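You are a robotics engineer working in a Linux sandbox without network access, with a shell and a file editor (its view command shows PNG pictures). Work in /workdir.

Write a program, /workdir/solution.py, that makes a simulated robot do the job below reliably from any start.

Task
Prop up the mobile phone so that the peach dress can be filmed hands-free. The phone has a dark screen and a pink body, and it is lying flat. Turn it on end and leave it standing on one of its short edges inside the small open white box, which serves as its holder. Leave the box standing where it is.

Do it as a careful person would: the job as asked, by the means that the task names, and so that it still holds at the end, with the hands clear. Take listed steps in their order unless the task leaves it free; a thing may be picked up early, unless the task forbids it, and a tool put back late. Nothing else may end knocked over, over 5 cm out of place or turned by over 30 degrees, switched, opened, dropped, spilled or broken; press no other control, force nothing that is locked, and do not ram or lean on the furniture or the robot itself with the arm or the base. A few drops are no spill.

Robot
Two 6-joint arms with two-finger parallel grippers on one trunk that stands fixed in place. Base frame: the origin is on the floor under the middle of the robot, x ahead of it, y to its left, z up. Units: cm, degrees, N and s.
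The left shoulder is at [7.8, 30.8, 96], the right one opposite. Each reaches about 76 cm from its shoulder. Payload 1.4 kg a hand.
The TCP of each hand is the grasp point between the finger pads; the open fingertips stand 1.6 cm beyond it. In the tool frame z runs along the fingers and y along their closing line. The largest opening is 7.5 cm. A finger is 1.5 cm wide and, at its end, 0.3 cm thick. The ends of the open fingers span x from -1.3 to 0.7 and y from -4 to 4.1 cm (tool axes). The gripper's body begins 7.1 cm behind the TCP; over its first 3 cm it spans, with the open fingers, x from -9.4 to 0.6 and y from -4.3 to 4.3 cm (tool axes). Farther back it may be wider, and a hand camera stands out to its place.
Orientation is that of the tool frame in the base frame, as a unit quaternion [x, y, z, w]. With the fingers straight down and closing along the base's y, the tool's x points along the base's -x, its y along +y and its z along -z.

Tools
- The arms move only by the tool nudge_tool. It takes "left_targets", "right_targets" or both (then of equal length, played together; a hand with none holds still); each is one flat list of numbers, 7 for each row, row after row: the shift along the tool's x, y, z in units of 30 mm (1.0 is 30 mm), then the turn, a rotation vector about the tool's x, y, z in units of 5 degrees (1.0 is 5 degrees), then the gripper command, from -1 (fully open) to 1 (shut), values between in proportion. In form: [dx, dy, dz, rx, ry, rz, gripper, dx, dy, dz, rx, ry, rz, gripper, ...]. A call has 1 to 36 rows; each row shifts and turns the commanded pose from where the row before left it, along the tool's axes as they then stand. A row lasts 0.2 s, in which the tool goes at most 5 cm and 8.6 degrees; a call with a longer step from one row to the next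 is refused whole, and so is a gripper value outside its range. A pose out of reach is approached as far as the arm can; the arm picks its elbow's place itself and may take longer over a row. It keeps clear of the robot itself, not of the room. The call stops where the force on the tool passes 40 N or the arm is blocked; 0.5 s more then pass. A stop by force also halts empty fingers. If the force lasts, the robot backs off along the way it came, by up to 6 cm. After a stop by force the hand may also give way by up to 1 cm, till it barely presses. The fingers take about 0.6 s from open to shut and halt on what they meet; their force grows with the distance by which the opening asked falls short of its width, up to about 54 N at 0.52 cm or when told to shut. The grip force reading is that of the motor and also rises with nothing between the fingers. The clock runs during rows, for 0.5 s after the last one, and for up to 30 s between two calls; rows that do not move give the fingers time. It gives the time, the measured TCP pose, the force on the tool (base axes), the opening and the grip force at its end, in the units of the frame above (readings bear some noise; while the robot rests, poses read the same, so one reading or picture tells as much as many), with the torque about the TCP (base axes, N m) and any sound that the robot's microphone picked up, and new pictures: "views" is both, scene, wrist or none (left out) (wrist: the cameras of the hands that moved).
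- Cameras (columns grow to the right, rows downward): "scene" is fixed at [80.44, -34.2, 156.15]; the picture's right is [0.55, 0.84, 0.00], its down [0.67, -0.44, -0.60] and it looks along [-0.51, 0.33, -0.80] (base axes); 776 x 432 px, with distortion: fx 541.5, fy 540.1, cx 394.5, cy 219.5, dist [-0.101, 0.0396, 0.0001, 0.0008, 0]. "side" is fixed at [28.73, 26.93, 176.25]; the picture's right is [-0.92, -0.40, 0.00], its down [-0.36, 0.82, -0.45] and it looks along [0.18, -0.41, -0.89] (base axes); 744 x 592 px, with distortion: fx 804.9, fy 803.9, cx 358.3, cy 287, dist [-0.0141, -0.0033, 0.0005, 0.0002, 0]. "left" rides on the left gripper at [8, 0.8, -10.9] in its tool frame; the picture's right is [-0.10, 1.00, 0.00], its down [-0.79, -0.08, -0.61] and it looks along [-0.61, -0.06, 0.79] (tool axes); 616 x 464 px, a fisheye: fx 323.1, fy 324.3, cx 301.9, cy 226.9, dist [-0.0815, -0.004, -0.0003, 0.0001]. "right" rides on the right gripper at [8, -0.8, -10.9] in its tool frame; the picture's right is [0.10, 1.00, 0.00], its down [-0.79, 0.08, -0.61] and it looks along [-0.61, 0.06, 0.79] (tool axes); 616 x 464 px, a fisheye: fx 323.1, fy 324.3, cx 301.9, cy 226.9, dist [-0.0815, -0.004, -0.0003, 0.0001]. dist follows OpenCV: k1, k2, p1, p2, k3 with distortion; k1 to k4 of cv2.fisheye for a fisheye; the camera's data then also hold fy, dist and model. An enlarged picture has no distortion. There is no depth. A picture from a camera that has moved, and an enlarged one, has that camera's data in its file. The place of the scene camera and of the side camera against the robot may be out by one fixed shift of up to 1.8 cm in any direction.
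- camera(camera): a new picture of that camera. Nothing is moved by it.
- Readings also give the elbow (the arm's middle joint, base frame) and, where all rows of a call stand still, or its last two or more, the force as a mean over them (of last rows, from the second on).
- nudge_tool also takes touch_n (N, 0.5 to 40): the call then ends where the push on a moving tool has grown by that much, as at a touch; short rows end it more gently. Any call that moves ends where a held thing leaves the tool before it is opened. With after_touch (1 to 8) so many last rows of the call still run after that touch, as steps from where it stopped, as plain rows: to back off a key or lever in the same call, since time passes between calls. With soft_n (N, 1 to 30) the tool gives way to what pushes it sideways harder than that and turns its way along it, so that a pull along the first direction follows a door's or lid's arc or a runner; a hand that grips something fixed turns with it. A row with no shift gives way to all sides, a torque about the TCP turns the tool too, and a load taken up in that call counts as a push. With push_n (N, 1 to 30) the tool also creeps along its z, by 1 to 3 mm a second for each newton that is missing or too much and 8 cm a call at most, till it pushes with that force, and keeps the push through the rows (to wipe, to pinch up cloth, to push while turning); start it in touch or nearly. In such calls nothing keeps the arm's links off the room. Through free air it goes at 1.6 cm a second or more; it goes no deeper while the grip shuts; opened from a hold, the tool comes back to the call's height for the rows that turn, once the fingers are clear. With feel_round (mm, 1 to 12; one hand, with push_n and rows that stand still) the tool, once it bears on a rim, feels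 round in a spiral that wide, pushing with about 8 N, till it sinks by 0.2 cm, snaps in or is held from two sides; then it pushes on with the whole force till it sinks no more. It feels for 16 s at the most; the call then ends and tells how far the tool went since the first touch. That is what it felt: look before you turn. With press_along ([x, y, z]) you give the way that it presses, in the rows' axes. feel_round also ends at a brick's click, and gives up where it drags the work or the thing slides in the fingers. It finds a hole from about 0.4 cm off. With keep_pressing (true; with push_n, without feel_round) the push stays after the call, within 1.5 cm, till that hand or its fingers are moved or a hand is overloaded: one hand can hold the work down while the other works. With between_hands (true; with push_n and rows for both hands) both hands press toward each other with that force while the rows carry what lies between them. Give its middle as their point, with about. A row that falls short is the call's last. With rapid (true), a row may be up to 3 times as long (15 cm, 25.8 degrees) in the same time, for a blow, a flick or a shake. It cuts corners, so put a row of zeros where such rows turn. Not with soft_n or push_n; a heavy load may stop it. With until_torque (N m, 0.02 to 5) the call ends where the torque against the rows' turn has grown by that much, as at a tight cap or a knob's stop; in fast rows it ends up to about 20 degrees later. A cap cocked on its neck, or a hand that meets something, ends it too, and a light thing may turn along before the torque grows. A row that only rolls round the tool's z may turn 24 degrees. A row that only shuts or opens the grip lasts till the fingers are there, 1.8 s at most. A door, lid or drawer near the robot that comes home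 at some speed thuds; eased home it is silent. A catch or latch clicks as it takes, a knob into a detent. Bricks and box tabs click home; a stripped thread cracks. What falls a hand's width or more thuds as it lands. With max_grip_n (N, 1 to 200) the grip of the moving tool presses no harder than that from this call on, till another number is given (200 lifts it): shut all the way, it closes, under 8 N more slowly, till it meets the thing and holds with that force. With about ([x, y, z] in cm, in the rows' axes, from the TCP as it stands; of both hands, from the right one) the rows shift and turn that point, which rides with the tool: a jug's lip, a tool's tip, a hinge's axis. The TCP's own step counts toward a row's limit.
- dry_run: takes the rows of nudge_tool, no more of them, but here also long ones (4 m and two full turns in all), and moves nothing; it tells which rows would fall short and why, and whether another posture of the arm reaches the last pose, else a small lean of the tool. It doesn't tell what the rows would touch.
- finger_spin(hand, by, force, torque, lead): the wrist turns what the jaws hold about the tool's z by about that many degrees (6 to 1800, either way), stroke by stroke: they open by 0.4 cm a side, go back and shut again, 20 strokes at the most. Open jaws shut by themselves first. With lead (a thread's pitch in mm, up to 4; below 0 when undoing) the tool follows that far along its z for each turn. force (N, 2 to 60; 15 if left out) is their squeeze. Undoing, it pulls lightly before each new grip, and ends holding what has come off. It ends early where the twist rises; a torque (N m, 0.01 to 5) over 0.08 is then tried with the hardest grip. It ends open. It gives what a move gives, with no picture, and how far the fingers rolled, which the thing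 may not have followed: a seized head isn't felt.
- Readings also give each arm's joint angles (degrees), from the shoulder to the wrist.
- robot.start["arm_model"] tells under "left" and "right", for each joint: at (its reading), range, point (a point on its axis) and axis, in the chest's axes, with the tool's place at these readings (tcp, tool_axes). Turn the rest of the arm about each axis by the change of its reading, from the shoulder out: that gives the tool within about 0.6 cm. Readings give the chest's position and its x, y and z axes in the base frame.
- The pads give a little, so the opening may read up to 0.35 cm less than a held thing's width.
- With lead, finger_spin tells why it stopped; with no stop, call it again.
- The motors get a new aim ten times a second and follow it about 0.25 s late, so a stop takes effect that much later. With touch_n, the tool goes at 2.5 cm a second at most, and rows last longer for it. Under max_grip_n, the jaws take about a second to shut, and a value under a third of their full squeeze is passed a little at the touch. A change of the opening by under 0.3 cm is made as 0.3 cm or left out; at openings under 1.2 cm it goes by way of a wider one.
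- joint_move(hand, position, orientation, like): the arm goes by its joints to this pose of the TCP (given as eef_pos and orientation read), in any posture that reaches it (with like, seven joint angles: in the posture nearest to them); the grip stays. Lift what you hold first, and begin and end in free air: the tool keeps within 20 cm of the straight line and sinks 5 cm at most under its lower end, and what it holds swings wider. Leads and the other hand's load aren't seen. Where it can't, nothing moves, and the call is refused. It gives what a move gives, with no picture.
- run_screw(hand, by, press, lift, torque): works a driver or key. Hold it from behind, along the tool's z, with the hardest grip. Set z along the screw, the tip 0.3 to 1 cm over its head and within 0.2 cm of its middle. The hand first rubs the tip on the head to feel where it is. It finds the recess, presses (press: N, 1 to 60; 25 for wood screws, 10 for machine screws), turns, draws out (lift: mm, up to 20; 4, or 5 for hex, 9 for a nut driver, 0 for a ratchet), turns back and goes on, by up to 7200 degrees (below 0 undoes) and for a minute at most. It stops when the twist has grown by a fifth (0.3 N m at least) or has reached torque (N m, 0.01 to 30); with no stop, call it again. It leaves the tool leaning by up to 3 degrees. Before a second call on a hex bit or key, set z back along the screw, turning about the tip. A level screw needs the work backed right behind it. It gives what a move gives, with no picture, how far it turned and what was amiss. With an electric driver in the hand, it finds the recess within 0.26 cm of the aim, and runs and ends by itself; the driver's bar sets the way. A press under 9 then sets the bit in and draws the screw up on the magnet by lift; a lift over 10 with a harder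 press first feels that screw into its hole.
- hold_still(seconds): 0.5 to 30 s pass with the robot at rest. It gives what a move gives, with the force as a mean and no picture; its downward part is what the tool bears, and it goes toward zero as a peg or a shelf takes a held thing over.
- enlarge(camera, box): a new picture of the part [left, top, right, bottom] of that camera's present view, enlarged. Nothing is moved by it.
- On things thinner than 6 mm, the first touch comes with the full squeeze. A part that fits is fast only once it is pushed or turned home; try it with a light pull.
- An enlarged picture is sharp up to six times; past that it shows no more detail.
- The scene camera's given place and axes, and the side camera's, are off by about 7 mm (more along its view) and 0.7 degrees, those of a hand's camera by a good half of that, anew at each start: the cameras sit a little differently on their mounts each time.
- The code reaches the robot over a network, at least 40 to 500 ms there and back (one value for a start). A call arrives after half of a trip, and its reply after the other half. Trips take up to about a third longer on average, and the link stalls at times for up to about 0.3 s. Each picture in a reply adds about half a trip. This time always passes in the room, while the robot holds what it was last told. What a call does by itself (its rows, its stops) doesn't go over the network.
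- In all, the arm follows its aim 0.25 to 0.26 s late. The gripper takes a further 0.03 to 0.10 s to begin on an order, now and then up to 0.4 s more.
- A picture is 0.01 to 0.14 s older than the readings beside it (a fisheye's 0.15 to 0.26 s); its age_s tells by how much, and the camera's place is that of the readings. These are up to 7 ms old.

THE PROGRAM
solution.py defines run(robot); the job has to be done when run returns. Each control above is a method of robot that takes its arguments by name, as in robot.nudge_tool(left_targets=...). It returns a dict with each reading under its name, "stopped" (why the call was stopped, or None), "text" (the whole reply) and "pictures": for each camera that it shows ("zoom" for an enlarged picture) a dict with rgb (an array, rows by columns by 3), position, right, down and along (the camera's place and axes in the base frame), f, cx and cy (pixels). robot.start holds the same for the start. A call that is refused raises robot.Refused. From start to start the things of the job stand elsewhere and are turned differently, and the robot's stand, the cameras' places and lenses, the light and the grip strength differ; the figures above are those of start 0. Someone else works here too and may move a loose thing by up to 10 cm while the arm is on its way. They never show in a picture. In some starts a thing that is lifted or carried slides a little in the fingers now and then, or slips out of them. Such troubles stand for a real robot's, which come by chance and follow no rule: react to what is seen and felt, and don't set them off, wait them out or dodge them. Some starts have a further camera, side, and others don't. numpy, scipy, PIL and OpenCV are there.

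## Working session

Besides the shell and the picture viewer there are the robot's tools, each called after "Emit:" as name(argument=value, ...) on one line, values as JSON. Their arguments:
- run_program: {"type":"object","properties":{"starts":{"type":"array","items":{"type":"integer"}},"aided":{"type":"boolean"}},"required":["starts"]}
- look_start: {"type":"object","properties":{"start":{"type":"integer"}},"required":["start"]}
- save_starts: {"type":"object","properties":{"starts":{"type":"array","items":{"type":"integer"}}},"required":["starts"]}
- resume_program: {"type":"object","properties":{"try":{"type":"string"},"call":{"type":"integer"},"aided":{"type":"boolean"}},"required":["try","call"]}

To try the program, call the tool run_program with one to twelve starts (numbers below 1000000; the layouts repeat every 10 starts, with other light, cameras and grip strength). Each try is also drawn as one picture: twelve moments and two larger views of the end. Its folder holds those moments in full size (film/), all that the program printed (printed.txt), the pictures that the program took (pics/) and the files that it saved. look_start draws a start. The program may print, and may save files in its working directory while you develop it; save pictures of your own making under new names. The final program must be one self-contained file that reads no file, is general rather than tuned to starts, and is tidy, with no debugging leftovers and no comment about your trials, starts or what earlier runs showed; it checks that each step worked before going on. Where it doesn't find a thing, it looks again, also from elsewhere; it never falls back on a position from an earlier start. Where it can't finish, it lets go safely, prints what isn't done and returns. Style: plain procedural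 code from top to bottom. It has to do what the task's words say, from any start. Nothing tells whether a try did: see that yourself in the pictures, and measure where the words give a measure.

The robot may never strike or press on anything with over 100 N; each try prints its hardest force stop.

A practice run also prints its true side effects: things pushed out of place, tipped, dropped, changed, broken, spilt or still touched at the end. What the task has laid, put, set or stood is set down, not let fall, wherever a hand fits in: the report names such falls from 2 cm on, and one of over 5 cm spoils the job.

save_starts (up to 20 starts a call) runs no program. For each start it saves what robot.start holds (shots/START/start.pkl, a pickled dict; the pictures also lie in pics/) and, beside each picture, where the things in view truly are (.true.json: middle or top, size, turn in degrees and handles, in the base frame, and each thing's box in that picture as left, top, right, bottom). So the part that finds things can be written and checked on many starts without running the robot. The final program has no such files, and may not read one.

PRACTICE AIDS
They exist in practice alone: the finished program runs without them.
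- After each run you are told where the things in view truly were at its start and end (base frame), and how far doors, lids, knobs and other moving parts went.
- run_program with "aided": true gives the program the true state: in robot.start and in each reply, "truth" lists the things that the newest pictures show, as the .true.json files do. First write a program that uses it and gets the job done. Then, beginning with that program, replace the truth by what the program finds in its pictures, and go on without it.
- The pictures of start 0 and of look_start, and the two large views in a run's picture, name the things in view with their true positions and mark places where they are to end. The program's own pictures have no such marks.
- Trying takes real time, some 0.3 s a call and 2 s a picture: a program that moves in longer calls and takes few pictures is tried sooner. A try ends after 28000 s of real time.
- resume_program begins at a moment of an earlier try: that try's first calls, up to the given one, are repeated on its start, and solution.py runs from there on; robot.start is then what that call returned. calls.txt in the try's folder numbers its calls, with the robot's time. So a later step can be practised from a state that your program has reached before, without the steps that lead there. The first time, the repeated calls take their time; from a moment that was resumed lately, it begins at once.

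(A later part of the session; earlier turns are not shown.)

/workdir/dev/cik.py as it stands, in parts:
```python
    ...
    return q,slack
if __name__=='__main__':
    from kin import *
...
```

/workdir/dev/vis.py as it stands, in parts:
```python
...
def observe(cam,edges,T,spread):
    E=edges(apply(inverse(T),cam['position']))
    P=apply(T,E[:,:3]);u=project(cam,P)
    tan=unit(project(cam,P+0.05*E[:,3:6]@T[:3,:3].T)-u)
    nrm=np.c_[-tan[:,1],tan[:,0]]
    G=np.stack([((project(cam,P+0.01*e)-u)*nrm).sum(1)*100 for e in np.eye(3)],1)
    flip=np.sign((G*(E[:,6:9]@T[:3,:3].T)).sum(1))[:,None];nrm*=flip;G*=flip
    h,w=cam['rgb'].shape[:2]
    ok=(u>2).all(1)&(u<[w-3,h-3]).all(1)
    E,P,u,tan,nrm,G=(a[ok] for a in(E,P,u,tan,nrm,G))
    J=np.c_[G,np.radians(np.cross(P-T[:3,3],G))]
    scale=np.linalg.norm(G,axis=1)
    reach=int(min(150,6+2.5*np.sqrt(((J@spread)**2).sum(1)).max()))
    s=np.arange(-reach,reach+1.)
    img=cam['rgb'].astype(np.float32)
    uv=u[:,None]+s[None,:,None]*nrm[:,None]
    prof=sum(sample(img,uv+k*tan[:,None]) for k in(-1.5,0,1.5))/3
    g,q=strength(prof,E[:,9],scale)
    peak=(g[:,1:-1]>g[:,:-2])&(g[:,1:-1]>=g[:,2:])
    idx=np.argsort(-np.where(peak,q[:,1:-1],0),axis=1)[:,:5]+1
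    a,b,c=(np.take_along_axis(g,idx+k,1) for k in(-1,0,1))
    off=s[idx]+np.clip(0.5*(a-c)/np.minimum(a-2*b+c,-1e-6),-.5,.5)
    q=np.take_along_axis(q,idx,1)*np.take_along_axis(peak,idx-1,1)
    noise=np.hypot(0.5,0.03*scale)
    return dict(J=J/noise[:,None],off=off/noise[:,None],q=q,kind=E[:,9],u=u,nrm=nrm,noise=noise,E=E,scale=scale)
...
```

View /workdir/v.png

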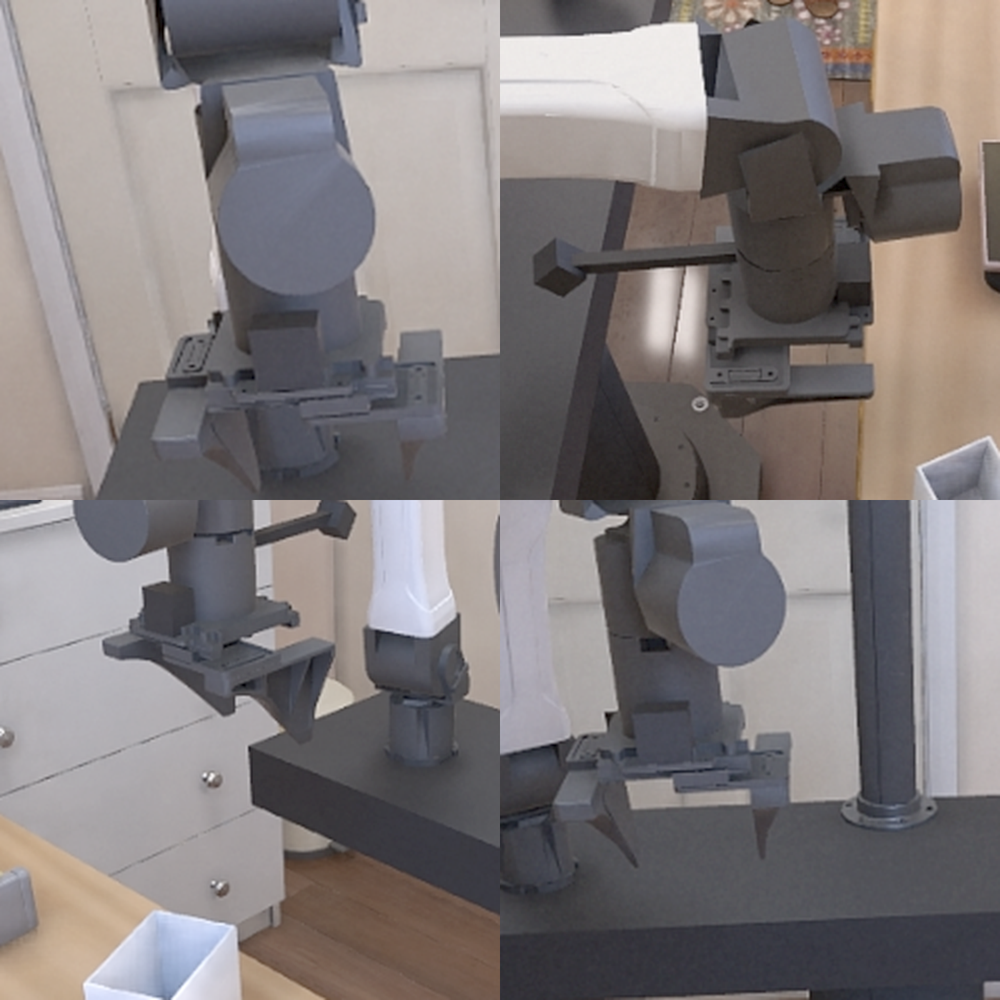

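```bash
mkdir -p /workdir/src; cd /workdir/src; cat > a_geometry.py <<'E'
"""Stand the phone on its bottom edge in the white box.

One hand takes the phone by its width, the other takes it over by its faces at the camera end and
lowers it into the box. Poses are 4 x 4 frames in cm. The phone's x points to its camera end and its z out
of the screen; the box's x runs along its short side and its z up.
"""
import itertools

import cv2
import numpy as np
from scipy.ndimage import gaussian_filter1d
from scipy.spatial.transform import Rotation

X, Y, Z = np.eye(3)
HANDS = ("left", "right")
OTHER = {"left": "right", "right": "left"}

# Half sizes of the things, and heights in the room.
PHONE = np.array([7.4, 3.65, 0.42])
SCREEN = np.array([6.99, 3.29, 0.56])
BOX = np.array([3.1, 4.6, 4.85])
WALL = 0.3
TABLE = 80.0
REST = 4.1
CLUTTER = TABLE + 8.0

# The arms: link lengths, joint ranges and the jaws' full opening.
UPPER_ARM, FOREARM, WRIST = 26.4, 25.22, 7.37
WRIST_TO_TCP = np.array([4.43, 0, 16.69])
ELBOW_STRAIGHT = np.radians(13.75)
JOINT_MIN = np.array([-148, -88, 2, -88, 2, -118.0])
JOINT_MAX = np.array([173, 118, 175, 88, 178, 118.0])
OPEN = 7.5

state = {}


# ---------------------------------------------------------------- geometry

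def unit(v):
    return v / np.maximum(np.linalg.norm(v, axis=-1, keepdims=True), 1e-9)


def frame(axes=np.eye(3), place=(0, 0, 0)):
    axes, place = np.asarray(axes, float), np.asarray(place, float)
    pose = np.zeros(np.broadcast_shapes(axes.shape[:-2], place.shape[:-1]) + (4, 4))
    pose[..., :3, :3], pose[..., :3, 3], pose[..., 3, 3] = axes, place, 1
    return pose


def inverse(pose):
    axes = np.swapaxes(pose[..., :3, :3], -1, -2)
    return frame(axes, -(axes @ pose[..., :3, 3:])[..., 0])


def apply(pose, points):
    points = np.asarray(points, float)
    if points.ndim == 1:
        return pose[..., :3, :3] @ points + pose[..., :3, 3]
    return points @ np.swapaxes(pose[..., :3, :3], -1, -2) + pose[..., None, :3, 3]


def turn(degrees):
    return Rotation.from_rotvec(np.radians(degrees)).as_matrix()


def turn_of(axes):
    return np.degrees(Rotation.from_matrix(axes).as_rotvec())


def shifted(pose, shift):
    return frame(place=shift) @ pose


def angle_between(a, b):
    return np.degrees(np.arccos(np.clip(unit(a) @ unit(b), -1, 1)))


def heading(direction):
    return np.degrees(np.arctan2(direction[1], direction[0]))


E
cat > b_arm.py <<'E'
# ---------------------------------------------------------------- the arms' model

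def shoulder(hand):
    return np.array([6.0, 30.0 if hand == "left" else -30.0, 96.0])


def joints(hand, pose):
    """Joint angles for tool poses, and the degrees to spare before a limit (below 0: out of reach)."""
    side = np.sign(shoulder(hand)[1])
    wrist = apply(pose, -WRIST_TO_TCP) - shoulder(hand)
    out = unit(wrist * [1, 1, 0])
    x, y, z = (pose[..., :3, k] for k in range(3))
    pitch = np.arctan2((z * out).sum(-1), z[..., 2]) % (2 * np.pi)
    swing = np.arcsin(np.clip((z * np.cross(Z, out)).sum(-1), -1, 1))
    hinge = np.sin(pitch)[..., None] * Z - np.cos(pitch)[..., None] * out
    roll = np.arctan2((y * hinge).sum(-1), -(x * hinge).sum(-1))
    u = (wrist * out).sum(-1) - 2.0 - WRIST * np.sin(pitch)
    v = wrist[..., 2] - WRIST * np.cos(pitch)
    span = np.hypot(u, v)
    bend = np.arccos(np.clip((span ** 2 - UPPER_ARM ** 2 - FOREARM ** 2) / (2 * UPPER_ARM * FOREARM), -1, 1))
    lift = np.arctan2(u, v) - np.arctan2(FOREARM * np.sin(bend), UPPER_ARM + FOREARM * np.cos(bend))
    elbow = bend + ELBOW_STRAIGHT
    angles = np.degrees(np.stack([-side * np.arctan2(out[..., 1], out[..., 0]), lift, elbow,
                                  pitch - lift - elbow, np.pi / 2 + side * swing, -side * roll], -1))
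    spare = np.minimum(angles - JOINT_MIN, JOINT_MAX - angles).min(-1)
    return angles, np.minimum(spare, 5 * (UPPER_ARM + FOREARM - span))


def links(hand, angles):
    """The tool pose for joint angles, and points along the arm from the elbow to the wrist's motor."""
    side = np.sign(shoulder(hand)[1])
    base, lift, elbow, flex, swing, roll = np.radians(np.moveaxis(angles, -1, 0))[..., None]
    out = np.cos(base) * X - side * np.sin(base) * Y
    upper, fore, along, hinge = (np.sin(a) * out + np.cos(a) * Z for a in (
        lift, lift + elbow - ELBOW_STRAIGHT, lift + elbow + flex, lift + elbow + flex - np.pi / 2))
    start = shoulder(hand) + 2.0 * out + UPPER_ARM * upper
    wrist = start + FOREARM * fore + WRIST * along
    z = np.sin(swing) * along - side * np.cos(swing) * np.cross(Z, out)
    y = -side * np.sin(roll) * hinge - np.cos(roll) * np.cross(z, hinge)
    axes = np.stack([np.cross(y, z), y, z], -1)
    points = [start + k * FOREARM * fore for k in (0, 0.35, 0.7, 1)] + [wrist, wrist + 6 * hinge]
    return frame(axes, wrist + axes @ WRIST_TO_TCP), np.stack(points, -2)


def hand_balls(opening=OPEN):
    """Balls (x, y, z, radius) that cover a hand above its fingertips, in the tool frame."""
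    half = opening / 2
    side = [(-2, half + 1, -5, 2.4), (-7.5, half + 1.3, -6.8, 1.6), (-2, 2, -9.3, 2.7), (-7, 2, -9.3, 2.7)]
    middle = [(-4.4, 0, -13, 3.5), (8.5, 0, -11.5, 1.8), (3.5, 0, -12.5, 1.2)]
    return np.array(side + [(x, -y, z, r) for x, y, z, r in side] + middle)


def arm_balls(hand, pose):
    """Centres and radii of balls that cover an arm at these tool poses."""
    balls = hand_balls()
    points = links(hand, joints(hand, pose)[0])[1]
    return np.concatenate([apply(pose, balls[:, :3]), points], -2), np.r_[balls[:, 3], np.full(6, 4.2)]


def gap(first, second):
    distance = np.linalg.norm(first[0][..., :, None, :] - second[0][..., None, :, :], axis=-1)
    return (distance - first[1][:, None] - second[1]).min((-1, -2))


def room(balls, box, floor):
    """How far the balls keep off the box and above the given height."""
    centres, radii = balls
    to_box = np.linalg.norm(np.maximum(np.abs(apply(inverse(box), centres)) - BOX, 0), axis=-1)
    return (np.minimum(to_box, centres[..., 2] - floor) - radii).min(-1)


def ease(hand, poses, box, floor):
    """The lesser of the reach and the room (cm) to spare; 3 and more is comfortable."""
    return np.minimum(joints(hand, poses)[1] / 3, room(arm_balls(hand, poses), box, floor))


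E
cat a_geometry.py b_arm.py > /tmp/m.py; cd /tmp; python3 - <<'E'
from m import *
rng=np.random.default_rng(0)
for h in HANDS:
    q=rng.uniform([-60,0,30,-60,30,-100],[60,60,110,60,150,100],(5,6))
    T,p=links(h,q);print(np.abs(joints(h,T)[0]-q).max(), arm_balls(h,T)[0].shape, arm_balls(h,T[0])[0].shape)
print(links('left',np.array([-23.4,6,95.2,78.4,89.8,-23.4]))[0].round(2))
E
```

```text
359.99999999999994 (5, 17, 3) (17, 3)
1.0658141036401503e-13 (5, 17, 3) (17, 3)
[[-1.000e+00  0.000e+00  1.000e-02  2.924e+01]
 [ 0.000e+00  1.000e+00 -0.000e+00  4.191e+01]
 [-1.000e-02 -0.000e+00 -1.000e+00  9.928e+01]
 [ 0.000e+00  0.000e+00  0.000e+00  1.000e+00]]
```

```bash
cd /workdir/src; cat > c_plan.py <<'E'
# ---------------------------------------------------------------- planning

def width_grasp(along, tilt, flip, roll=0):
    """The tool in the phone's frame, with the fingers on the two long edges."""
    return frame(turn(roll * X) @ turn(tilt * Y) @ np.diag([flip, -flip, -1]), along * X)


def face_grasp(tilt, flip):
    """The tool in the phone's frame, with the fingers on the screen and the back at the camera end."""
    return frame(turn(tilt * Z) @ np.stack([-flip * Y, flip * Z, -X], 1), 5.2 * X)


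def standing(facing, height):
    """The phone in the box's frame, leaning back a little, with its foot this high over the box's floor."""
    axes = turn(facing * Z) @ turn(-4 * Y) @ np.stack([Z, -Y, X], 1)
    foot = -0.5 * np.sign(axes[0, 2]) * X + (WALL - BOX[2] + height) * Z
    return frame(axes, foot + PHONE[0] * axes[:, 0])


def put_choices(hand, grasp, box):
    """(merit, facing) for each way that a held phone can be stood in the box."""
    choices = []
    for side, skew in itertools.product((0, 180), (0, -12, 12)):
        poses = np.array([box @ standing(side + skew, height) @ grasp for height in (0, 7, 13)])
        choices.append((min(ease(hand, poses, box, CLUTTER - 2).min(), 4) - abs(skew) / 20, side + skew))
    return choices


E
cat a_geometry.py b_arm.py c_plan.py > /tmp/m.py; cd /tmp; cat > t1.py <<'E'
from m import *
import time
np.set_printoptions(precision=1,suppress=True,linewidth=200)
L=[(54,6,44.9,-25.6,-177),(49,1,40.9,-21.1,166),(54,6,44.9,-18.2,-76),(54,11,52.6,-9.2,-81),(59,11,52.8,-6.4,109),(54,11,47.6,-2.8,105),(54,1,49.1,-30.4,26),(49,6,48.8,-18.8,75),(54,6,46.2,-22.1,-3),(49,1,48,-16.5,113)]
def scene(i):
    l=L[i];return frame(turn(90*Z),[l[0],l[1],84.55]),frame(turn(l[4]*Z),[l[2],l[3],84.85])
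if __name__=='__main__':
  for i in range(10):
    ph,box=scene(i);print('layout',i)
    for f in(1,-1):
        s=''
        for a in range(-75,76,15):
            c=put_choices('right',face_grasp(a,f),box)
            d=np.array([80,25,0])-box[:3,3]
            good=[m for m,fa in c if (box@standing(fa,0))[:3,2]@d<0];bad=[m for m,fa in c if (box@standing(fa,0))[:3,2]@d>=0]
            s+=' %4.1f/%4.1f'%(max(max(good),-9),max(max(bad),-9))
        print('  put f',f,s)
    for f in(1,-1):
        s=''
        for th in (0,10,20,30,40):
            s+=' |'
            for roll in(-12,-6,0):
                T=ph@width_grasp(0,th,f,roll)
                s+=' %4.1f'%ease('left',np.array([T,shifted(T,3*Z)]),box,80).min()
        print('  pick f',f,s)
E
python3 t1.py
```

```text
layout 0
  put f 1  -8.6/-9.0 -5.2/-5.6 -5.6/-3.0 -8.1/-2.3 -9.0/-2.6 -9.0/-2.4 -8.8/-0.6 -6.8/ 0.7 -6.2/ 1.3 -7.0/ 0.8 -9.0/-2.9
  put f -1  -5.2/-8.5 -2.6/-3.6 -2.8/-1.7 -4.2/-1.3 -6.5/-1.7 -9.0/-2.7 -9.0/-1.9 -9.0/-0.5 -9.0/ 0.2 -9.0/-0.6 -9.0/-5.4
  pick f 1  | -0.3 -3.8 -7.3 |  3.2 -0.6 -4.3 |  6.3  2.5 -1.3 |  6.4  5.4  1.6 |  6.0  6.1  4.4
  pick f -1  |  1.6  1.7 -1.9 |  2.6  2.7  1.8 |  3.4  3.5  3.5 |  4.0  4.0  4.0 |  2.3  2.8  3.3
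layout 1
  put f 1  -0.2/-9.0  3.5/-9.0  3.4/-9.0  1.4/-7.8 -3.4/-4.3 -9.0/-1.1 -9.0/ 2.1 -9.0/ 4.0 -9.0/ 3.2 -9.0/ 1.8 -9.0/-0.6
  put f -1  -0.6/-9.0  1.8/-9.0  3.2/-9.0  1.1/-7.6 -0.7/-4.9 -5.4/-2.5 -9.0/ 1.0 -9.0/ 3.7 -9.0/ 4.0 -9.0/ 3.5 -9.0/-0.2
  pick f 1  |  1.2 -2.0 -5.2 |  5.4  2.0 -1.4 |  6.4  5.9  2.3 |  6.4  7.0  6.1 |  6.0  6.1  6.1
  pick f -1  | -1.1 -0.9 -0.6 | -0.0  0.1  0.3 |  0.8  0.8  0.9 |  1.3  1.2  1.2 |  1.5  1.3  1.2
layout 2
  put f 1  -9.0/-0.2 -9.0/ 3.5 -9.0/ 4.0 -9.0/ 4.0 -9.0/-0.7 -9.0/-8.8 -9.0/-9.0 -9.0/-9.0 -9.0/-9.0 -9.0/-9.0 -9.0/-9.0
  put f -1  -9.0/-9.0 -9.0/-9.0 -9.0/-9.0 -9.0/-9.0 -9.0/-9.0 -8.9/-9.0 -1.0/-9.0  4.0/-9.0  4.0/-9.0  3.5/-9.0 -0.2/-9.0
  pick f 1  | -0.3 -3.8 -7.3 |  3.2 -0.6 -4.3 |  6.3  2.5 -1.3 |  6.4  5.4  1.6 |  6.0  6.1  4.4
  pick f -1  |  1.6  1.7 -1.9 |  2.6  2.7  1.8 |  3.4  3.5  3.5 |  4.0  4.0  4.0 |  2.3  2.8  3.3
layout 3
  put f 1  -9.0/-0.2 -9.0/ 3.5 -9.0/ 4.0 -9.0/-0.7 -9.0/-9.0 -9.0/-9.0 -9.0/-9.0 -9.0/-9.0 -9.0/-9.0 -9.0/-9.0 -9.0/-9.0
  put f -1  -9.0/-9.0 -9.0/-9.0 -9.0/-9.0 -9.0/-9.0 -9.0/-9.0 -9.0/-9.0 -9.0/-9.0 -2.5/-9.0  4.0/-9.0  3.5/-9.0 -0.2/-9.0
  pick f 1  |  3.8  0.1 -3.5 |  6.3  2.8 -1.0 |  6.4  5.3  1.4 |  6.4  7.0  3.7 |  6.0  6.1  5.7
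  pick f -1  |  3.4  3.5  1.7 |  4.5  4.6  3.8 |  5.1  5.5  5.5 |  4.0  4.5  5.1 |  2.3  2.8  3.3
layout 4
  put f 1  -9.0/-0.2 -9.0/ 3.5 -9.0/ 4.0 -9.0/-2.8 -9.0/-9.0 -9.0/-9.0 -9.0/-9.0 -9.0/-9.0 -9.0/-9.0 -9.0/-9.0 -9.0/-9.0
  put f -1  -9.0/-9.0 -9.0/-9.0 -9.0/-9.0 -9.0/-9.0 -9.0/-9.0 -9.0/-9.0 -9.0/-9.0 -3.7/-9.0  4.0/-9.0  3.5/-9.0 -0.2/-9.0
  pick f 1  | -3.3 -7.0 -10.8 | -0.6 -4.5 -8.4 |  1.8 -2.2 -6.2 |  3.8 -0.2 -4.1 |  5.5  1.6 -2.2
  pick f -1  |  1.9 -2.1 -6.0 |  3.8 -0.1 -4.0 |  5.1  1.4 -2.2 |  4.0  2.6 -0.8 |  2.3  2.8  0.3
layout 5
  put f 1  -9.0/-0.2 -9.0/ 3.5 -9.0/ 4.0 -9.0/ 1.0 -9.0/-8.1 -9.0/-9.0 -8.9/-9.0 -9.0/-9.0 -9.0/-9.0 -9.0/-9.0 -9.0/-9.0
  put f -1  -9.0/-9.0 -9.0/-9.0 -9.0/-9.0 -9.0/-9.0 -9.0/-9.0 -9.0/-9.0 -9.0/-9.0 -1.1/-9.0  4.0/-9.0  3.5/-9.0 -0.2/-9.0
  pick f 1  |  1.4  0.1 -3.5 |  3.0  2.8 -1.0 |  4.7  4.8  1.4 |  6.4  6.5  3.7 |  6.0  6.1  5.7
  pick f -1  |  3.4  3.5  1.7 |  4.5  4.6  3.8 |  5.1  5.5  5.5 |  4.0  4.5  5.1 |  2.3  2.8  3.3
layout 6
  put f 1  -9.0/-0.2 -9.0/ 3.5 -9.0/ 4.0 -9.0/ 3.4 -9.0/-2.9 -9.0/-8.2 -3.8/-9.0  0.2/-9.0  2.2/-9.0  1.8/-9.0 -0.6/-9.0
  put f -1  -9.0/-0.6 -9.0/ 1.8 -9.0/ 3.2 -9.0/ 3.9 -9.0/ 0.5 -9.0/-3.9 -7.7/-9.0 -4.0/-9.0  3.4/-9.0  3.2/-9.0 -0.2/-9.0
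  pick f 1  | -4.9 -8.3 -11.7 | -1.0 -4.6 -8.1 |  2.7 -1.0 -4.6 |  6.1  2.5 -1.2 |  6.0  5.8  2.2
  pick f -1  | -0.1 -0.7 -4.3 |  0.9  1.0 -1.0 |  1.6  1.6  1.7 |  2.1  2.0  2.0 |  2.2  2.1  2.0
layout 7
  put f 1  -9.0/-0.2 -9.0/ 3.5 -9.0/ 4.0 -9.0/ 4.0 -9.0/-4.8 -9.0/-7.9 -4.2/-9.0 -3.9/-9.0 -4.6/-9.0 -7.3/-9.0 -9.0/-9.0
  put f -1  -9.0/-9.0 -9.0/-7.2 -9.0/-5.2 -9.0/-4.9 -9.0/-5.5 -9.0/-6.9 -5.6/-9.0  3.4/-9.0  4.0/-9.0  3.5/-9.0 -0.2/-9.0
  pick f 1  |  6.1  2.8 -1.9 |  6.3  6.3  2.7 |  6.4  7.0  6.0 |  6.4  7.0  7.5 |  6.0  6.1  6.1
  pick f -1  |  0.7  0.9  1.2 |  1.9  2.0  2.1 |  2.8  2.8  2.9 |  3.4  3.4  3.5 |  2.3  2.8  3.3
layout 8
  put f 1  -0.8/-9.0  2.7/-9.0 -0.9/-9.0 -6.2/-6.7 -9.0/-5.0 -9.0/-2.9 -9.0/ 0.5 -9.0/ 3.4 -9.0/ 2.7 -9.0/ 1.2 -9.0/-1.2
  put f -1  -1.2/-9.0  1.2/-9.0  1.9/-7.7 -1.3/-5.8 -5.3/-4.8 -9.0/-4.3 -9.0/-1.9 -9.0/ 1.6 -9.0/ 3.4 -9.0/ 2.9 -9.0/-0.8
  pick f 1  | -0.3 -3.8 -7.3 |  3.2 -0.6 -4.3 |  6.3  2.5 -1.3 |  6.4  5.4  1.6 |  6.0  6.1  4.4
  pick f -1  |  1.6  1.7 -1.9 |  2.6  2.7  1.8 |  3.4  3.5  3.5 |  4.0  4.0  4.0 |  2.3  2.8  3.3
layout 9
  put f 1  -9.0/-0.2 -9.0/ 3.5 -9.0/ 4.0 -9.0/ 4.0 -9.0/-4.7 -9.0/-9.0 -9.0/-9.0 -9.0/-9.0 -9.0/-9.0 -9.0/-9.0 -9.0/-9.0
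  put f -1  -9.0/-9.0 -9.0/-9.0 -9.0/-9.0 -9.0/-9.0 -9.0/-9.0 -9.0/-9.0 -4.5/-9.0  4.0/-9.0  4.0/-9.0  3.5/-9.0 -0.2/-9.0
  pick f 1  |  1.2 -2.0 -5.2 |  5.4  2.0 -1.4 |  6.4  5.9  2.3 |  6.4  7.0  6.1 |  6.0  6.1  6.1
  pick f -1  | -1.1 -0.9 -0.6 | -0.0  0.1  0.3 |  0.8  0.8  0.9 |  1.3  1.2  1.2 |  1.5  1.3  1.2
```

```bash
cd /tmp; cat > t2.py <<'E'
from t1 import *
rng=np.random.default_rng(0)
N=20000
P=frame(Rotation.random(N,random_state=0).as_matrix(),rng.uniform([38,-14,92],[54,14,102],(N,3)))
ph,box=scene(2)
for f,th in ((1,20),(1,30),(1,40),(-1,10),(-1,20),(-1,30)):
  for gx in (-2,0):
    G=width_grasp(gx,th,f);TL=P@G
    eL=np.minimum(joints('left',TL)[1]/3,joints('left',TL@frame(place=-4*Z))[1]/3)
    s=''
    for ff in(1,-1):
      for a in(-50,-35,35,50):
        H=face_grasp(a,ff);TR=P@H
        e=np.minimum(eL,np.minimum(joints('right',TR)[1]/3,joints('right',TR@frame(place=-5*Z))[1]/3))
        k=np.where(e>2)[0];b=hand_balls()
        g0=gap((apply(G,b[:,:3]),b[:,3]),(apply(H,b[:,:3]),b[:,3]))
        if len(k)==0: s+=' | none       ';continue
        A,B=arm_balls('left',TL[k]),arm_balls('right',TR[k])
        e=np.minimum(e[k],np.minimum(room(A,box,86),room(B,box,86)))
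        g=gap(A,B);ok=(g>min(g0,3)-.1)
        e=np.where(ok,e,-9);j=e.argmax()
        s+=' | %4.1f %4.1f %3d'%(g0,e[j],(e>3).sum())
    print('%2d %2d %2d'%(f,th,gx),s)
E
python3 t2.py
```

```text
 1 20 -2  | -0.2 10.2  51 | -0.8 11.1  89 |  1.6 12.8 330 |  2.5 13.0 346 |  2.5  5.5   2 |  1.6  5.6   4 | -0.8  8.6  48 | -0.2  7.5  61
 1 20  0  |  0.3  9.6  46 | -0.5 10.4  84 |  2.5 12.8 347 |  2.3 13.1 357 |  2.3  5.5   2 |  2.5  5.6   6 | -0.5  8.6  57 |  0.3  7.6  70
 1 30 -2  | -1.2  9.3  52 | -2.5  9.9  88 |  1.3 12.8 357 |  2.5 13.1 374 |  2.5  5.5   3 |  1.3  5.6   7 | -2.5  9.8  81 | -1.2  9.6 101
 1 30  0  | -1.1  8.7  46 | -1.1  9.3  82 |  2.1 12.8 376 |  1.4 13.1 394 |  1.4  5.5   1 |  2.1  5.6   5 | -1.1  9.9  96 | -1.1  9.6 117
 1 40 -2  | -0.7  8.0  49 | -1.8  8.7  88 |  1.6 13.0 386 |  1.4 13.1 411 |  1.4  5.5   2 |  1.6  5.6  10 | -1.8 10.3 132 | -0.7  9.9 160
 1 40  0  | -1.2  7.7  49 | -1.3  8.6  85 |  0.7 14.1 388 |  0.3 14.1 421 |  0.3  5.4   3 |  0.7  5.5  13 | -1.3 11.2 144 | -1.2 10.1 174
-1 10 -2  | -0.4 13.3 269 |  0.0 13.2 287 | -2.2 11.4 188 | -3.3  8.9 116 | -3.3  5.5   2 | -2.2  5.6   3 |  0.0  3.1   1 | -0.4  2.6   0
-1 10  0  | -1.6 14.9 315 | -1.3 14.9 326 | -3.1 11.4 201 | -2.2  9.4 127 | -2.2  5.5   5 | -3.1  5.6   5 | -1.3  3.1   1 | -1.6  2.4   0
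-1 20 -2  | -2.3 14.9 310 | -1.9 15.2 334 | -2.7 11.4 213 | -3.0  9.7 134 | -3.0  5.5   5 | -2.7  5.6   8 | -1.9  4.6   1 | -2.3  4.6   1
-1 20  0  | -3.4 15.0 354 | -3.2 15.5 371 | -2.4 11.4 228 | -1.4 10.6 147 | -1.4  5.9   6 | -2.4  5.6  12 | -3.2  3.9   1 | -3.4  3.9   1
-1 30 -2  | -3.7 13.4 362 | -3.2 13.3 383 | -2.5 11.2 223 | -1.5 10.9 141 | -1.5  5.9   9 | -2.5  5.6  17 | -3.2  4.6   5 | -3.7  4.6   2
-1 30  0  | -4.1 15.3 420 | -4.3 14.7 431 | -1.7 11.9 238 | -1.8 11.9 155 | -1.8  5.9  17 | -1.7  5.5  22 | -4.3  4.7   6 | -4.1  4.7   1
```

```bash
cd /workdir/src; cat > d_vision.py <<'E'
# ---------------------------------------------------------------- pictures and edge models

def project(view, points):
    seen = (np.asarray(points, float) - view["position"]) @ np.array([view["right"], view["down"], view["along"]]).T
    k = view.get("dist")
    if k is not None and view.get("model") == "fisheye":
        radius = np.hypot(seen[..., 0], seen[..., 1]) + 1e-9
        angle = np.arctan2(radius, seen[..., 2])
        scale = angle * np.polyval([*k[3::-1], 1], angle ** 2) / radius
        x, y = seen[..., 0] * scale, seen[..., 1] * scale
    else:
        x, y = (seen[..., i] / np.maximum(seen[..., 2], 1e-3) for i in (0, 1))
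        if k is not None:
            r2 = np.minimum(x * x + y * y, 1.5)
            scale = np.polyval([k[4], k[1], k[0], 1], r2)
            x, y = (x * scale + 2 * k[2] * x * y + k[3] * (r2 + 2 * x * x),
                    y * scale + 2 * k[3] * x * y + k[2] * (r2 + 2 * y * y))
    return np.stack([view["f"] * x + view["cx"], view.get("fy", view["f"]) * y + view["cy"]], -1)


def in_picture(view, pixels):
    return ((pixels > 2) & (pixels < np.array(view["rgb"].shape[1::-1]) - 3)).all(-1)


def colours(view, pixels):
    pixels = np.clip(pixels, -1e4, 1e4).astype(np.float32)
    return cv2.remap(view["rgb"].astype(np.float32), pixels[..., 0], pixels[..., 1], cv2.INTER_LINEAR,
                     borderMode=cv2.BORDER_REPLICATE)


def moved(view, pose):
    """The same picture, with its camera moved by the pose."""
    axes = {key: pose[:3, :3] @ view[key] for key in ("right", "down", "along")}
    return dict(view, position=apply(pose, view["position"]), **axes)


def edge(start, end, out, dark_inside, spacing=0.4):
    """Rows of (point, direction, outward direction, whether the inner side is the darker) along an edge."""
    count = int(np.linalg.norm(end - start) / spacing)
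    points = start + np.linspace(0.06, 0.94, count)[:, None] * (end - start)
    return np.c_[points, np.tile(np.r_[unit(end - start), out, dark_inside], (count, 1))]


def outline(half, rounding, eye):
    """The outline of a block with rounded edges, as seen from the eye."""
    edges, core = [], half - rounding
    for k, si, sj in itertools.product(range(3), (1, -1), (1, -1)):
        i, j, axis = (k + 1) % 3, (k + 2) % 3, np.eye(3)[k]
        if half[k] > 1 and (si * eye[i] > core[i]) != (sj * eye[j] > core[j]):
            middle = np.zeros(3)
            middle[i], middle[j] = si * core[i], sj * core[j]
            out = unit(np.cross(axis, eye - middle))
            out *= np.sign(out[i] * si + out[j] * sj)
            middle += rounding * out
            edges.append(edge(middle - core[k] * axis, middle + core[k] * axis, out, 0))
    return edges


def top_rim(half):
    return [edge(half * (out + Z - along), half * (out + Z + along), out, 1)
            for out, along in ((X, Y), (-X, Y), (Y, X), (-Y, X))]


def phone_edges(eye):
    return np.vstack(outline(PHONE, 0.34, eye) + (top_rim(SCREEN) if unit(eye)[2] > 0.2 else []))


def box_edges(eye):
    return np.vstack(outline(BOX, 0.05, eye) + top_rim(BOX - [WALL, WALL, 0]))


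def finger_edges(eye):
    """The outline of the open fingers, as their own camera sees them."""
    lines = [((0.2, 0, 1.63), (-0.55, 0, 1.63)), ((-0.93, 0, 1.29), (-1.81, 0, 0.31)),
             ((-2.12, 0, -0.14), (-2.76, 0, -1.17)), ((0.5, 0.27, 1.4), (0.5, 0.7, -1.0)),
             ((0.5, 0.84, -1.6), (0.5, 1.43, -2.8))]
    edges = []
    for side, line in itertools.product((1, -1), np.array(lines)):
        start, end = (line + OPEN / 2 * Y) * [1, side, 1]
        edges.append(edge(start, end, side * Y if line[0, 1] else Z - X, 1, np.linalg.norm(end - start) / 8.5))
    return np.vstack(edges)


def edge_clues(view, model, pose, spread):
    """For each point of a model: how the pose moves it across its edge, and the edges found near it."""
    edges = model(apply(inverse(pose), view["position"]))
    points = apply(pose, edges[:, :3])
    visible = in_picture(view, project(view, points))
    if "hides" in view:
        visible &= ~view["hides"](view["position"], points)
    if visible.sum() < 8:
        return np.zeros((0, 6)), np.zeros((0, 5)), np.zeros((0, 5))
    edges, points = edges[visible], points[visible]
    pixels = project(view, points)
    along = unit(project(view, points + 0.05 * edges[:, 3:6] @ pose[:3, :3].T) - pixels)
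    across = along[:, ::-1] * [-1, 1]
    slope = np.stack([100 * ((project(view, points + 0.01 * e) - pixels) * across).sum(1) for e in (X, Y, Z)], 1)
    outward = np.sign((slope * (edges[:, 6:9] @ pose[:3, :3].T)).sum(1))[:, None]
    across, slope = across * outward, slope * outward
    effect = np.c_[slope, np.radians(np.cross(points - pose[:3, 3], slope))] * spread
    reach = int(min(150, 6 + 2.5 * np.linalg.norm(effect, axis=1).max()))
    steps = np.arange(-reach, reach + 1.0)
    scan = pixels[:, None] + steps[:, None] * across[:, None]
    profile = sum(colours(view, scan + k * along[:, None]) for k in (-1.5, 0, 1.5)) / 3
    change = gaussian_filter1d(profile, 1.0, axis=1, order=1)
    contrast = np.linalg.norm(change, axis=2) * ((edges[:, 9:] == 0) | (change.sum(2) > 0))
    inner = contrast[:, 1:-1]
    peaks = inner * ((inner > contrast[:, :-2]) & (inner >= contrast[:, 2:]))
    best = np.argsort(-peaks, axis=1)[:, :5]
    before, at, after = (np.take_along_axis(contrast, best + k, 1) for k in range(3))
    offset = steps[best + 1] + np.clip(0.5 * (before - after) / np.minimum(before - 2 * at + after, -1e-6), -0.5, 0.5)
    peaks = np.take_along_axis(peaks, best, 1)
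    noise = np.hypot(0.5, 0.03 * np.linalg.norm(slope, axis=1))[:, None]
    return effect / noise, offset / noise, peaks / (peaks + 8)


def fit(views, model, pose, spread):
    """The pose at which an edge model suits the pictures best, and how well (0 to 1).

    spread: how far off the given pose may be, in cm along and in degrees about the base's axes."""
    random, spread, total = np.random.default_rng(0), np.array(spread, float), np.zeros(6)
    for tries, size in ((150, 1.0), (10, 0.2), (1, 0.04)):
        clues = [edge_clues(view, model, pose, spread * size) for view in views]
        effect, offset, weight = (np.vstack(part) for part in zip(*clues))
        if len(effect) < 25:
            return pose, 0.0
        guesses = random.normal(size=(tries, 6)) * size
        guesses[0] = 0
        widest = max(1.5, 0.3 * np.sqrt((effect ** 2).sum(1).mean()))
        effect = effect / size
        products = (effect[:, :, None] * effect[:, None]).reshape(-1, 36)
        for width in np.geomspace(widest, 1.0, 12):
            share = weight * np.exp(-0.5 * ((offset - (guesses @ effect.T)[..., None]) / width) ** 2)
            share *= 0.25 / width ** 2 / (0.15 + share.sum(2, keepdims=True))
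            normal = (share.sum(2) @ products).reshape(-1, 6, 6) + np.eye(6)
            guesses = np.linalg.solve(normal, ((share * offset).sum(2) @ effect - total)[..., None])[..., 0]
        match = (weight * np.exp(-0.5 * ((offset - (guesses @ effect.T)[..., None]) / 1.5) ** 2)).max(2)
        best = np.argmax(match.sum(1) - ((guesses + total) ** 2).sum(1))
        total, step = total + guesses[best], guesses[best] * spread
        pose = frame(turn(step[3:]) @ pose[:3, :3], pose[:3, 3] + step[:3])
    return pose, match[best].mean()


def rectangles(view, height, half, count):
    """The likeliest places (x, y, yaw) of a level rectangle at this height over the table's near part."""
    cell = 0.25
    x, y = np.meshgrid(np.arange(28, 85, cell), np.arange(-64, 56, cell), indexing="ij")
    pixels = project(view, np.stack([x, y, np.full_like(x, height)], -1))
    dx, dy = np.gradient(cv2.GaussianBlur(colours(view, pixels), (0, 0), 0.8), axis=(0, 1))
    xx, xy, yy = ((a * b).sum(2) * in_picture(view, pixels) for a, b in ((dx, dx), (dx, dy), (dy, dy)))
    kx, ky = np.meshgrid(*[np.arange(-36, 37) * cell] * 2, indexing="ij")
    yaws, scores = np.arange(0, 180, 5), []
    for c, s in zip(np.cos(np.radians(yaws)), np.sin(np.radians(yaws))):
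        place = np.abs([c * kx + s * ky, c * ky - s * kx])
        change = np.sqrt(np.abs([xx * c * c + 2 * xy * c * s + yy * s * s, xx * s * s - 2 * xy * c * s + yy * c * c]))
        score = 1
        for i in (0, 1):
            lines = np.maximum(change[i] - 1.5 * change[1 - i], 0)
            lines = cv2.dilate((lines / (lines + 5)).astype(np.float32), np.ones((3, 3)))
            sides = (np.abs(place[i] - half[i]) < 0.7 * cell) & (place[1 - i] < half[1 - i])
            score = score * cv2.filter2D(lines, -1, (sides / sides.sum()).astype(np.float32),
                                         borderType=cv2.BORDER_CONSTANT)
        scores.append(score)
    best, which, found = np.max(scores, 0), np.argmax(scores, 0), []
    for _ in range(count):
        i, j = np.unravel_index(best.argmax(), best.shape)
        found.append((x[i, j], y[i, j], yaws[which[i, j]]))
        best[max(i - 8, 0):i + 9, max(j - 8, 0):j + 9] = 0
    return found


def tint(view, pose, points):
    """The median log of red / green, of blue / green and of green at points of a thing."""
    logs = np.log(colours(view, project(view, apply(pose, points))[None])[0] + 5)
    return np.median(logs - logs[:, 1:2] * [1, 0, 1], 0)


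def key_contrast(view, phone, end):
    """How clearly the record key's ring shows at one end (1 or -1) of the screen."""
    angles = np.linspace(0, 2 * np.pi, 16, endpoint=False)
    circle = np.c_[np.cos(angles), np.sin(angles), 0 * angles]
    middles = [(end * 5.8 + dx, dy, SCREEN[2]) for dx in (-0.3, -0.15, 0, 0.15, 0.3) for dy in (-0.15, 0, 0.15)]
    ring, around = (np.log(colours(view, project(view, apply(phone, np.array(middles)[:, None] + r * circle))).mean(2) + 10)
                    for r in (0.45, 0.85))
    return np.abs(np.median(ring - around, 1)).max()


E
cat > /tmp/t3.py <<'E'
from m import *
import pickle,json,time
np.set_printoptions(precision=2,suppress=True,linewidth=200)
def tru(s): return {t['name']:t for t in json.load(open(f'/workdir/shots/{s}/pics/000_scene.true.json'))['things'] if 'centre' in t}
for s in range(20):
    st=pickle.load(open(f'/workdir/shots/{s}/start.pkl','rb'));tr=tru(s)
    for c in('scene','side'):
        v=st['pictures'][c];line=f'{s} {c:5}';t0=time.time()
        for name,z,half,ed,dz in(('phone',85.1,SCREEN,phone_edges,-.55),('small gift box',89.7,BOX-.15,box_edges,-4.85)):
            p=np.array(tr[name]['centre'][:2]);R=[]
            for x,y,yaw in rectangles(v,z,half,5):
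                T,q=fit([v],ed,frame(turn(yaw*Z),[x,y,z+dz]),[.8,.8,1,.7,.7,3])
                E=top_rim(SCREEN+[.2,.2,-.1]) if name=='phone' else top_rim(BOX-[.15,.15,0])
                R.append((q,np.hypot(*(T[:2,3]-p)),tint(v,T,np.vstack(E)[:,:3]),T))
            good=[r for r in R if r[1]<5];bad=[r for r in R if r[1]>=5]
            for g in(good,bad):
                if g:
                    r=max(g,key=lambda r:r[0]);line+=' | %.2f %4.1f %s'%r[:3]
                    if name=='phone' and g is good:
                        T=r[3];e=np.sign(T[1,0]);line+=' k%.2f/%.2f'%(key_contrast(v,T,-e),key_contrast(v,T,e))
                else: line+=' | none'
        print(line,'%.1fs'%(time.time()-t0))
E
cat a_geometry.py b_arm.py c_plan.py d_vision.py > /tmp/m.py; cd /tmp; python3 t3.py
```

```text
0 scene | 0.79  1.3 [ 0.11  5.04 -0.  ] k0.39/0.01 | 0.40 34.2 [ 0.15  4.64 -0.15] | 0.72  0.9 [-0.01  5.44  0.05] | 0.37 33.0 [ 0.1   4.46 -0.  ] 1.0s
0 side  | 0.72  1.2 [0.12 4.94 0.01] k0.66/0.03 | 0.32 36.6 [0.   4.93 0.05] | 0.58  1.1 [-0.    5.35  0.05] | 0.35 36.2 [ 0.1   3.61 -0.02] 1.0s
1 scene | 0.84  0.7 [0.13 5.15 0.01] k0.57/0.07 | 0.37  6.4 [ 0.18  4.99 -0.16] | 0.70  0.6 [-0.01  5.39  0.1 ] | 0.37 22.7 [0.1  4.68 0.05] 1.0s
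1 side  | 0.82  1.0 [0.14 5.14 0.01] k0.82/0.03 | 0.34 26.9 [0.04 4.91 0.03] | 0.74  1.1 [-0.    5.37  0.07] | 0.48 26.5 [ 0.12  4.56 -0.  ] 1.0s
2 scene | 0.86  0.6 [0.1  5.05 0.  ] k1.04/0.02 | 0.39 24.6 [ 0.16  4.68 -0.14] | 0.67  0.8 [-0.03  5.45  0.05] | 0.37 25.0 [ 0.08  4.62 -0.01] 1.0s
2 side  | 0.83  1.8 [0.12 5.2  0.04] k0.86/0.02 | 0.32 30.0 [0.   5.08 0.01] | 0.37  2.0 [0.01 5.29 0.01] | 0.54 22.1 [0.08 4.51 0.01] 1.0s
3 scene | 0.82  1.8 [0.11 5.12 0.02] k0.38/0.03 | 0.51 21.8 [-0.01  5.38  0.06] | 0.75  1.5 [-0.01  5.45  0.07] | 0.40 19.5 [0.08 4.92 0.06] 1.0s
3 side  | 0.79  0.4 [0.13 5.15 0.04] k0.78/0.01 | 0.34 19.9 [ 0.17  5.11 -0.12] | 0.71  0.3 [-0.    5.5   0.05] | 0.37 17.1 [0.09 4.52 0.03] 1.0s
4 scene | 0.42  2.0 [0.06 5.23 0.05] k0.23/0.02 | 0.30 20.0 [0.01 5.12 0.05] | 0.71  2.3 [-0.02  5.47  0.06] | 0.27 21.0 [0.03 5.31 0.04] 1.0s
4 side  | 0.53  0.8 [0.07 5.05 0.09] k0.57/0.01 | 0.32 19.7 [0.05 4.96 0.  ] | 0.76  0.6 [0.   5.47 0.04] | 0.26 10.8 [0.06 4.49 0.04] 1.0s
5 scene | 0.73  0.6 [0.12 5.17 0.02] k0.62/0.05 | 0.39 22.9 [ 0.08  5.26 -0.04] | 0.74  0.7 [-0.    5.53  0.02] | 0.42 14.4 [ 0.08  4.65 -0.  ] 1.0s
5 side  | 0.70  1.3 [0.1  5.08 0.03] k0.73/0.01 | 0.29 18.1 [0.   4.89 0.02] | 0.74  1.4 [-0.02  5.44  0.06] | 0.35 19.4 [-0.    4.49  0.01] 1.0s
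6 scene | 0.70  2.2 [ 0.14  4.88 -0.02] k0.39/0.01 | 0.37 44.6 [ 0.16  4.5  -0.1 ] | 0.65  1.5 [0.02 5.31 0.03] | 0.33 30.6 [ 0.15  4.49 -0.16] 1.1s
6 side  | 0.73  0.2 [0.09 5.2  0.04] k0.72/0.04 | 0.34 32.5 [0.01 5.31 0.01] | 0.69  0.3 [-0.02  5.55  0.01] | 0.35 35.1 [0.06 4.56 0.05] 1.0s
7 scene | 0.82  3.2 [ 0.14  5.02 -0.01] k0.45/0.02 | 0.36 12.1 [ 0.18  4.79 -0.19] | 0.59  3.2 [0.01 5.29 0.07] | 0.37 30.0 [ 0.12  4.88 -0.  ] 1.0s
7 side  | 0.73  1.5 [0.11 5.05 0.01] k0.68/0.02 | 0.26 35.9 [ 0.21  4.85 -0.23] | 0.22  4.2 [0.01 4.54 0.02] | 0.37 26.3 [0.09 4.35 0.  ] 1.0s
8 scene | 0.79  1.2 [ 0.11  5.11 -0.  ] k0.37/0.08 | 0.39 34.2 [ 0.16  4.72 -0.11] | 0.68  1.4 [-0.02  5.52  0.02] | 0.38 26.8 [ 0.11  4.38 -0.03] 1.0s
8 side  | 0.69  1.5 [0.13 5.22 0.01] k0.83/0.02 | 0.36 30.1 [ 0.17  5.13 -0.18] | 0.75  1.4 [0.   5.56 0.  ] | 0.35 16.6 [-0.01  4.7   0.07] 1.1s
9 scene | 0.86  1.7 [0.12 5.1  0.02] k0.96/0.01 | 0.31 24.5 [0.05 5.1  0.01] | 0.66  2.0 [-0.02  5.4   0.07] | 0.41 23.3 [0.1  4.65 0.05] 1.0s
9 side  | 0.81  1.5 [0.12 5.21 0.03] k0.90/0.02 | 0.41 17.5 [0.   4.87 0.03] | 0.76  1.5 [-0.01  5.51  0.03] | 0.50 20.2 [ 0.08  4.64 -0.01] 1.1s
10 scene | 0.79  0.6 [ 0.12  5.07 -0.06] k0.27/0.02 | 0.45 23.3 [ 0.14  4.68 -0.12] | 0.55  0.8 [0.02 5.4  0.01] | 0.44 26.7 [ 0.15  4.74 -0.11] 1.1s
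10 side  | 0.80  0.4 [0.11 5.14 0.02] k0.76/0.01 | 0.43 33.0 [ 0.06  5.01 -0.04] | 0.77  0.6 [-0.01  5.52  0.02] | 0.51 32.1 [ 0.08  4.44 -0.02] 1.0s
11 scene | 0.75  1.4 [0.12 5.13 0.01] k0.25/0.02 | 0.31 19.8 [0.02 5.1  0.06] | 0.58  1.5 [-0.    5.29  0.06] | 0.41 30.5 [ 0.12  5.04 -0.05] 1.0s
11 side  | 0.66  0.6 [0.08 5.27 0.05] k0.33/0.02 | 0.33 23.3 [0.02 5.33 0.02] | 0.73  0.8 [-0.03  5.52  0.03] | 0.41 25.4 [0.02 4.28 0.02] 1.0s
12 scene | 0.81  1.1 [ 0.13  4.99 -0.02] k0.53/0.01 | 0.34 26.5 [0.02 4.88 0.04] | 0.71  1.2 [0.01 5.19 0.05] | 0.37 24.2 [ 0.11  4.4  -0.  ] 1.0s
12 side  | 0.71  1.1 [0.11 5.04 0.03] k0.78/0.04 | 0.35 41.9 [ 0.32  4.99 -0.06] | 0.66  1.1 [-0.01  5.33  0.09] | 0.33 23.8 [0.1  4.93 0.03] 1.0s
13 scene | 0.83  1.8 [ 0.12  5.07 -0.  ] k1.10/0.04 | 0.44 18.8 [0.01 5.1  0.05] | 0.77  1.6 [-0.01  5.38  0.06] | 0.40 19.6 [0.09 4.44 0.03] 1.0s
13 side  | 0.73  0.8 [0.12 5.01 0.03] k0.67/0.02 | 0.41 20.2 [ 0.15  5.01 -0.12] | 0.74  0.7 [-0.01  5.46  0.06] | 0.36 19.5 [0.12 3.88 0.  ] 1.0s
14 scene | 0.63  0.9 [0.12 5.07 0.03] k0.26/0.02 | 0.35 23.0 [0.06 5.16 0.05] | 0.69  0.7 [0.01 5.36 0.07] | 0.41 21.8 [0.11 5.08 0.04] 1.0s
14 side  | 0.73  1.5 [0.13 4.95 0.02] k0.73/0.05 | 0.36 18.4 [ 0.09  5.08 -0.02] | 0.75  1.6 [0.   5.35 0.07] | 0.34 15.2 [ 0.13  3.63 -0.08] 1.1s
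15 scene | 0.81  1.3 [0.14 4.98 0.03] k0.89/0.07 | 0.38 22.5 [0.08 4.87 0.02] | 0.67  1.2 [0.   5.38 0.07] | 0.44 21.7 [0.13 4.48 0.05] 1.0s
15 side  | 0.72  1.0 [0.16 4.88 0.03] k0.77/0.03 | 0.41 16.6 [ 0.19  4.75 -0.15] | 0.75  1.1 [0.02 5.31 0.05] | 0.38 11.8 [0.15 4.23 0.01] 1.1s
16 scene | 0.85  0.4 [0.1  5.05 0.02] k1.02/0.05 | 0.30 34.6 [0.02 5.   0.05] | 0.61  0.4 [-0.03  5.33  0.09] | 0.36 38.7 [0.08 4.66 0.06] 1.1s
16 side  | 0.83  1.2 [ 0.24  5.14 -0.06] k0.83/0.02 | 0.31 32.2 [ 0.17  5.27 -0.06] | 0.75  1.2 [ 0.07  5.49 -0.03] | 0.52 32.5 [ 0.23  4.54 -0.07] 1.1s
17 scene | 0.80  0.4 [0.09 4.99 0.02] k0.42/0.11 | 0.35 41.6 [ 0.13  4.53 -0.04] | 0.73  0.2 [-0.02  5.47  0.06] | 0.40 21.4 [0.08 4.46 0.02] 1.1s
17 side  | 0.80  1.2 [0.1  5.16 0.03] k0.62/0.02 | 0.25 28.8 [ 0.16  5.09 -0.18] | 0.70  1.3 [-0.01  5.52  0.01] | 0.45 28.3 [0.07 4.53 0.03] 1.1s
18 scene | 0.81  0.8 [ 0.1   5.05 -0.02] k0.47/0.02 | 0.35 25.6 [ 0.26  4.4  -0.28] | 0.65  1.1 [-0.04  5.25  0.09] | 0.43 26.3 [ 0.09  4.6  -0.04] 1.0s
18 side  | 0.83  1.6 [0.16 5.17 0.01] k0.70/0.02 | 0.29 29.8 [ 0.22  4.9  -0.15] | 0.72  1.6 [0.02 5.42 0.04] | 0.57 30.3 [ 0.15  4.63 -0.02] 1.0s
19 scene | 0.81  0.9 [0.09 5.01 0.04] k0.71/0.09 | 0.36 37.1 [ 0.11  4.69 -0.12] | 0.71  0.8 [-0.04  5.31  0.1 ] | 0.37 19.0 [0.08 4.52 0.06] 1.1s
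19 side  | 0.77  1.4 [0.13 5.14 0.03] k0.84/0.02 | 0.39 18.3 [0.01 5.19 0.05] | 0.64  1.4 [-0.01  5.42  0.07] | 0.35 15.1 [ 0.09  3.86 -0.05] 1.1s
```

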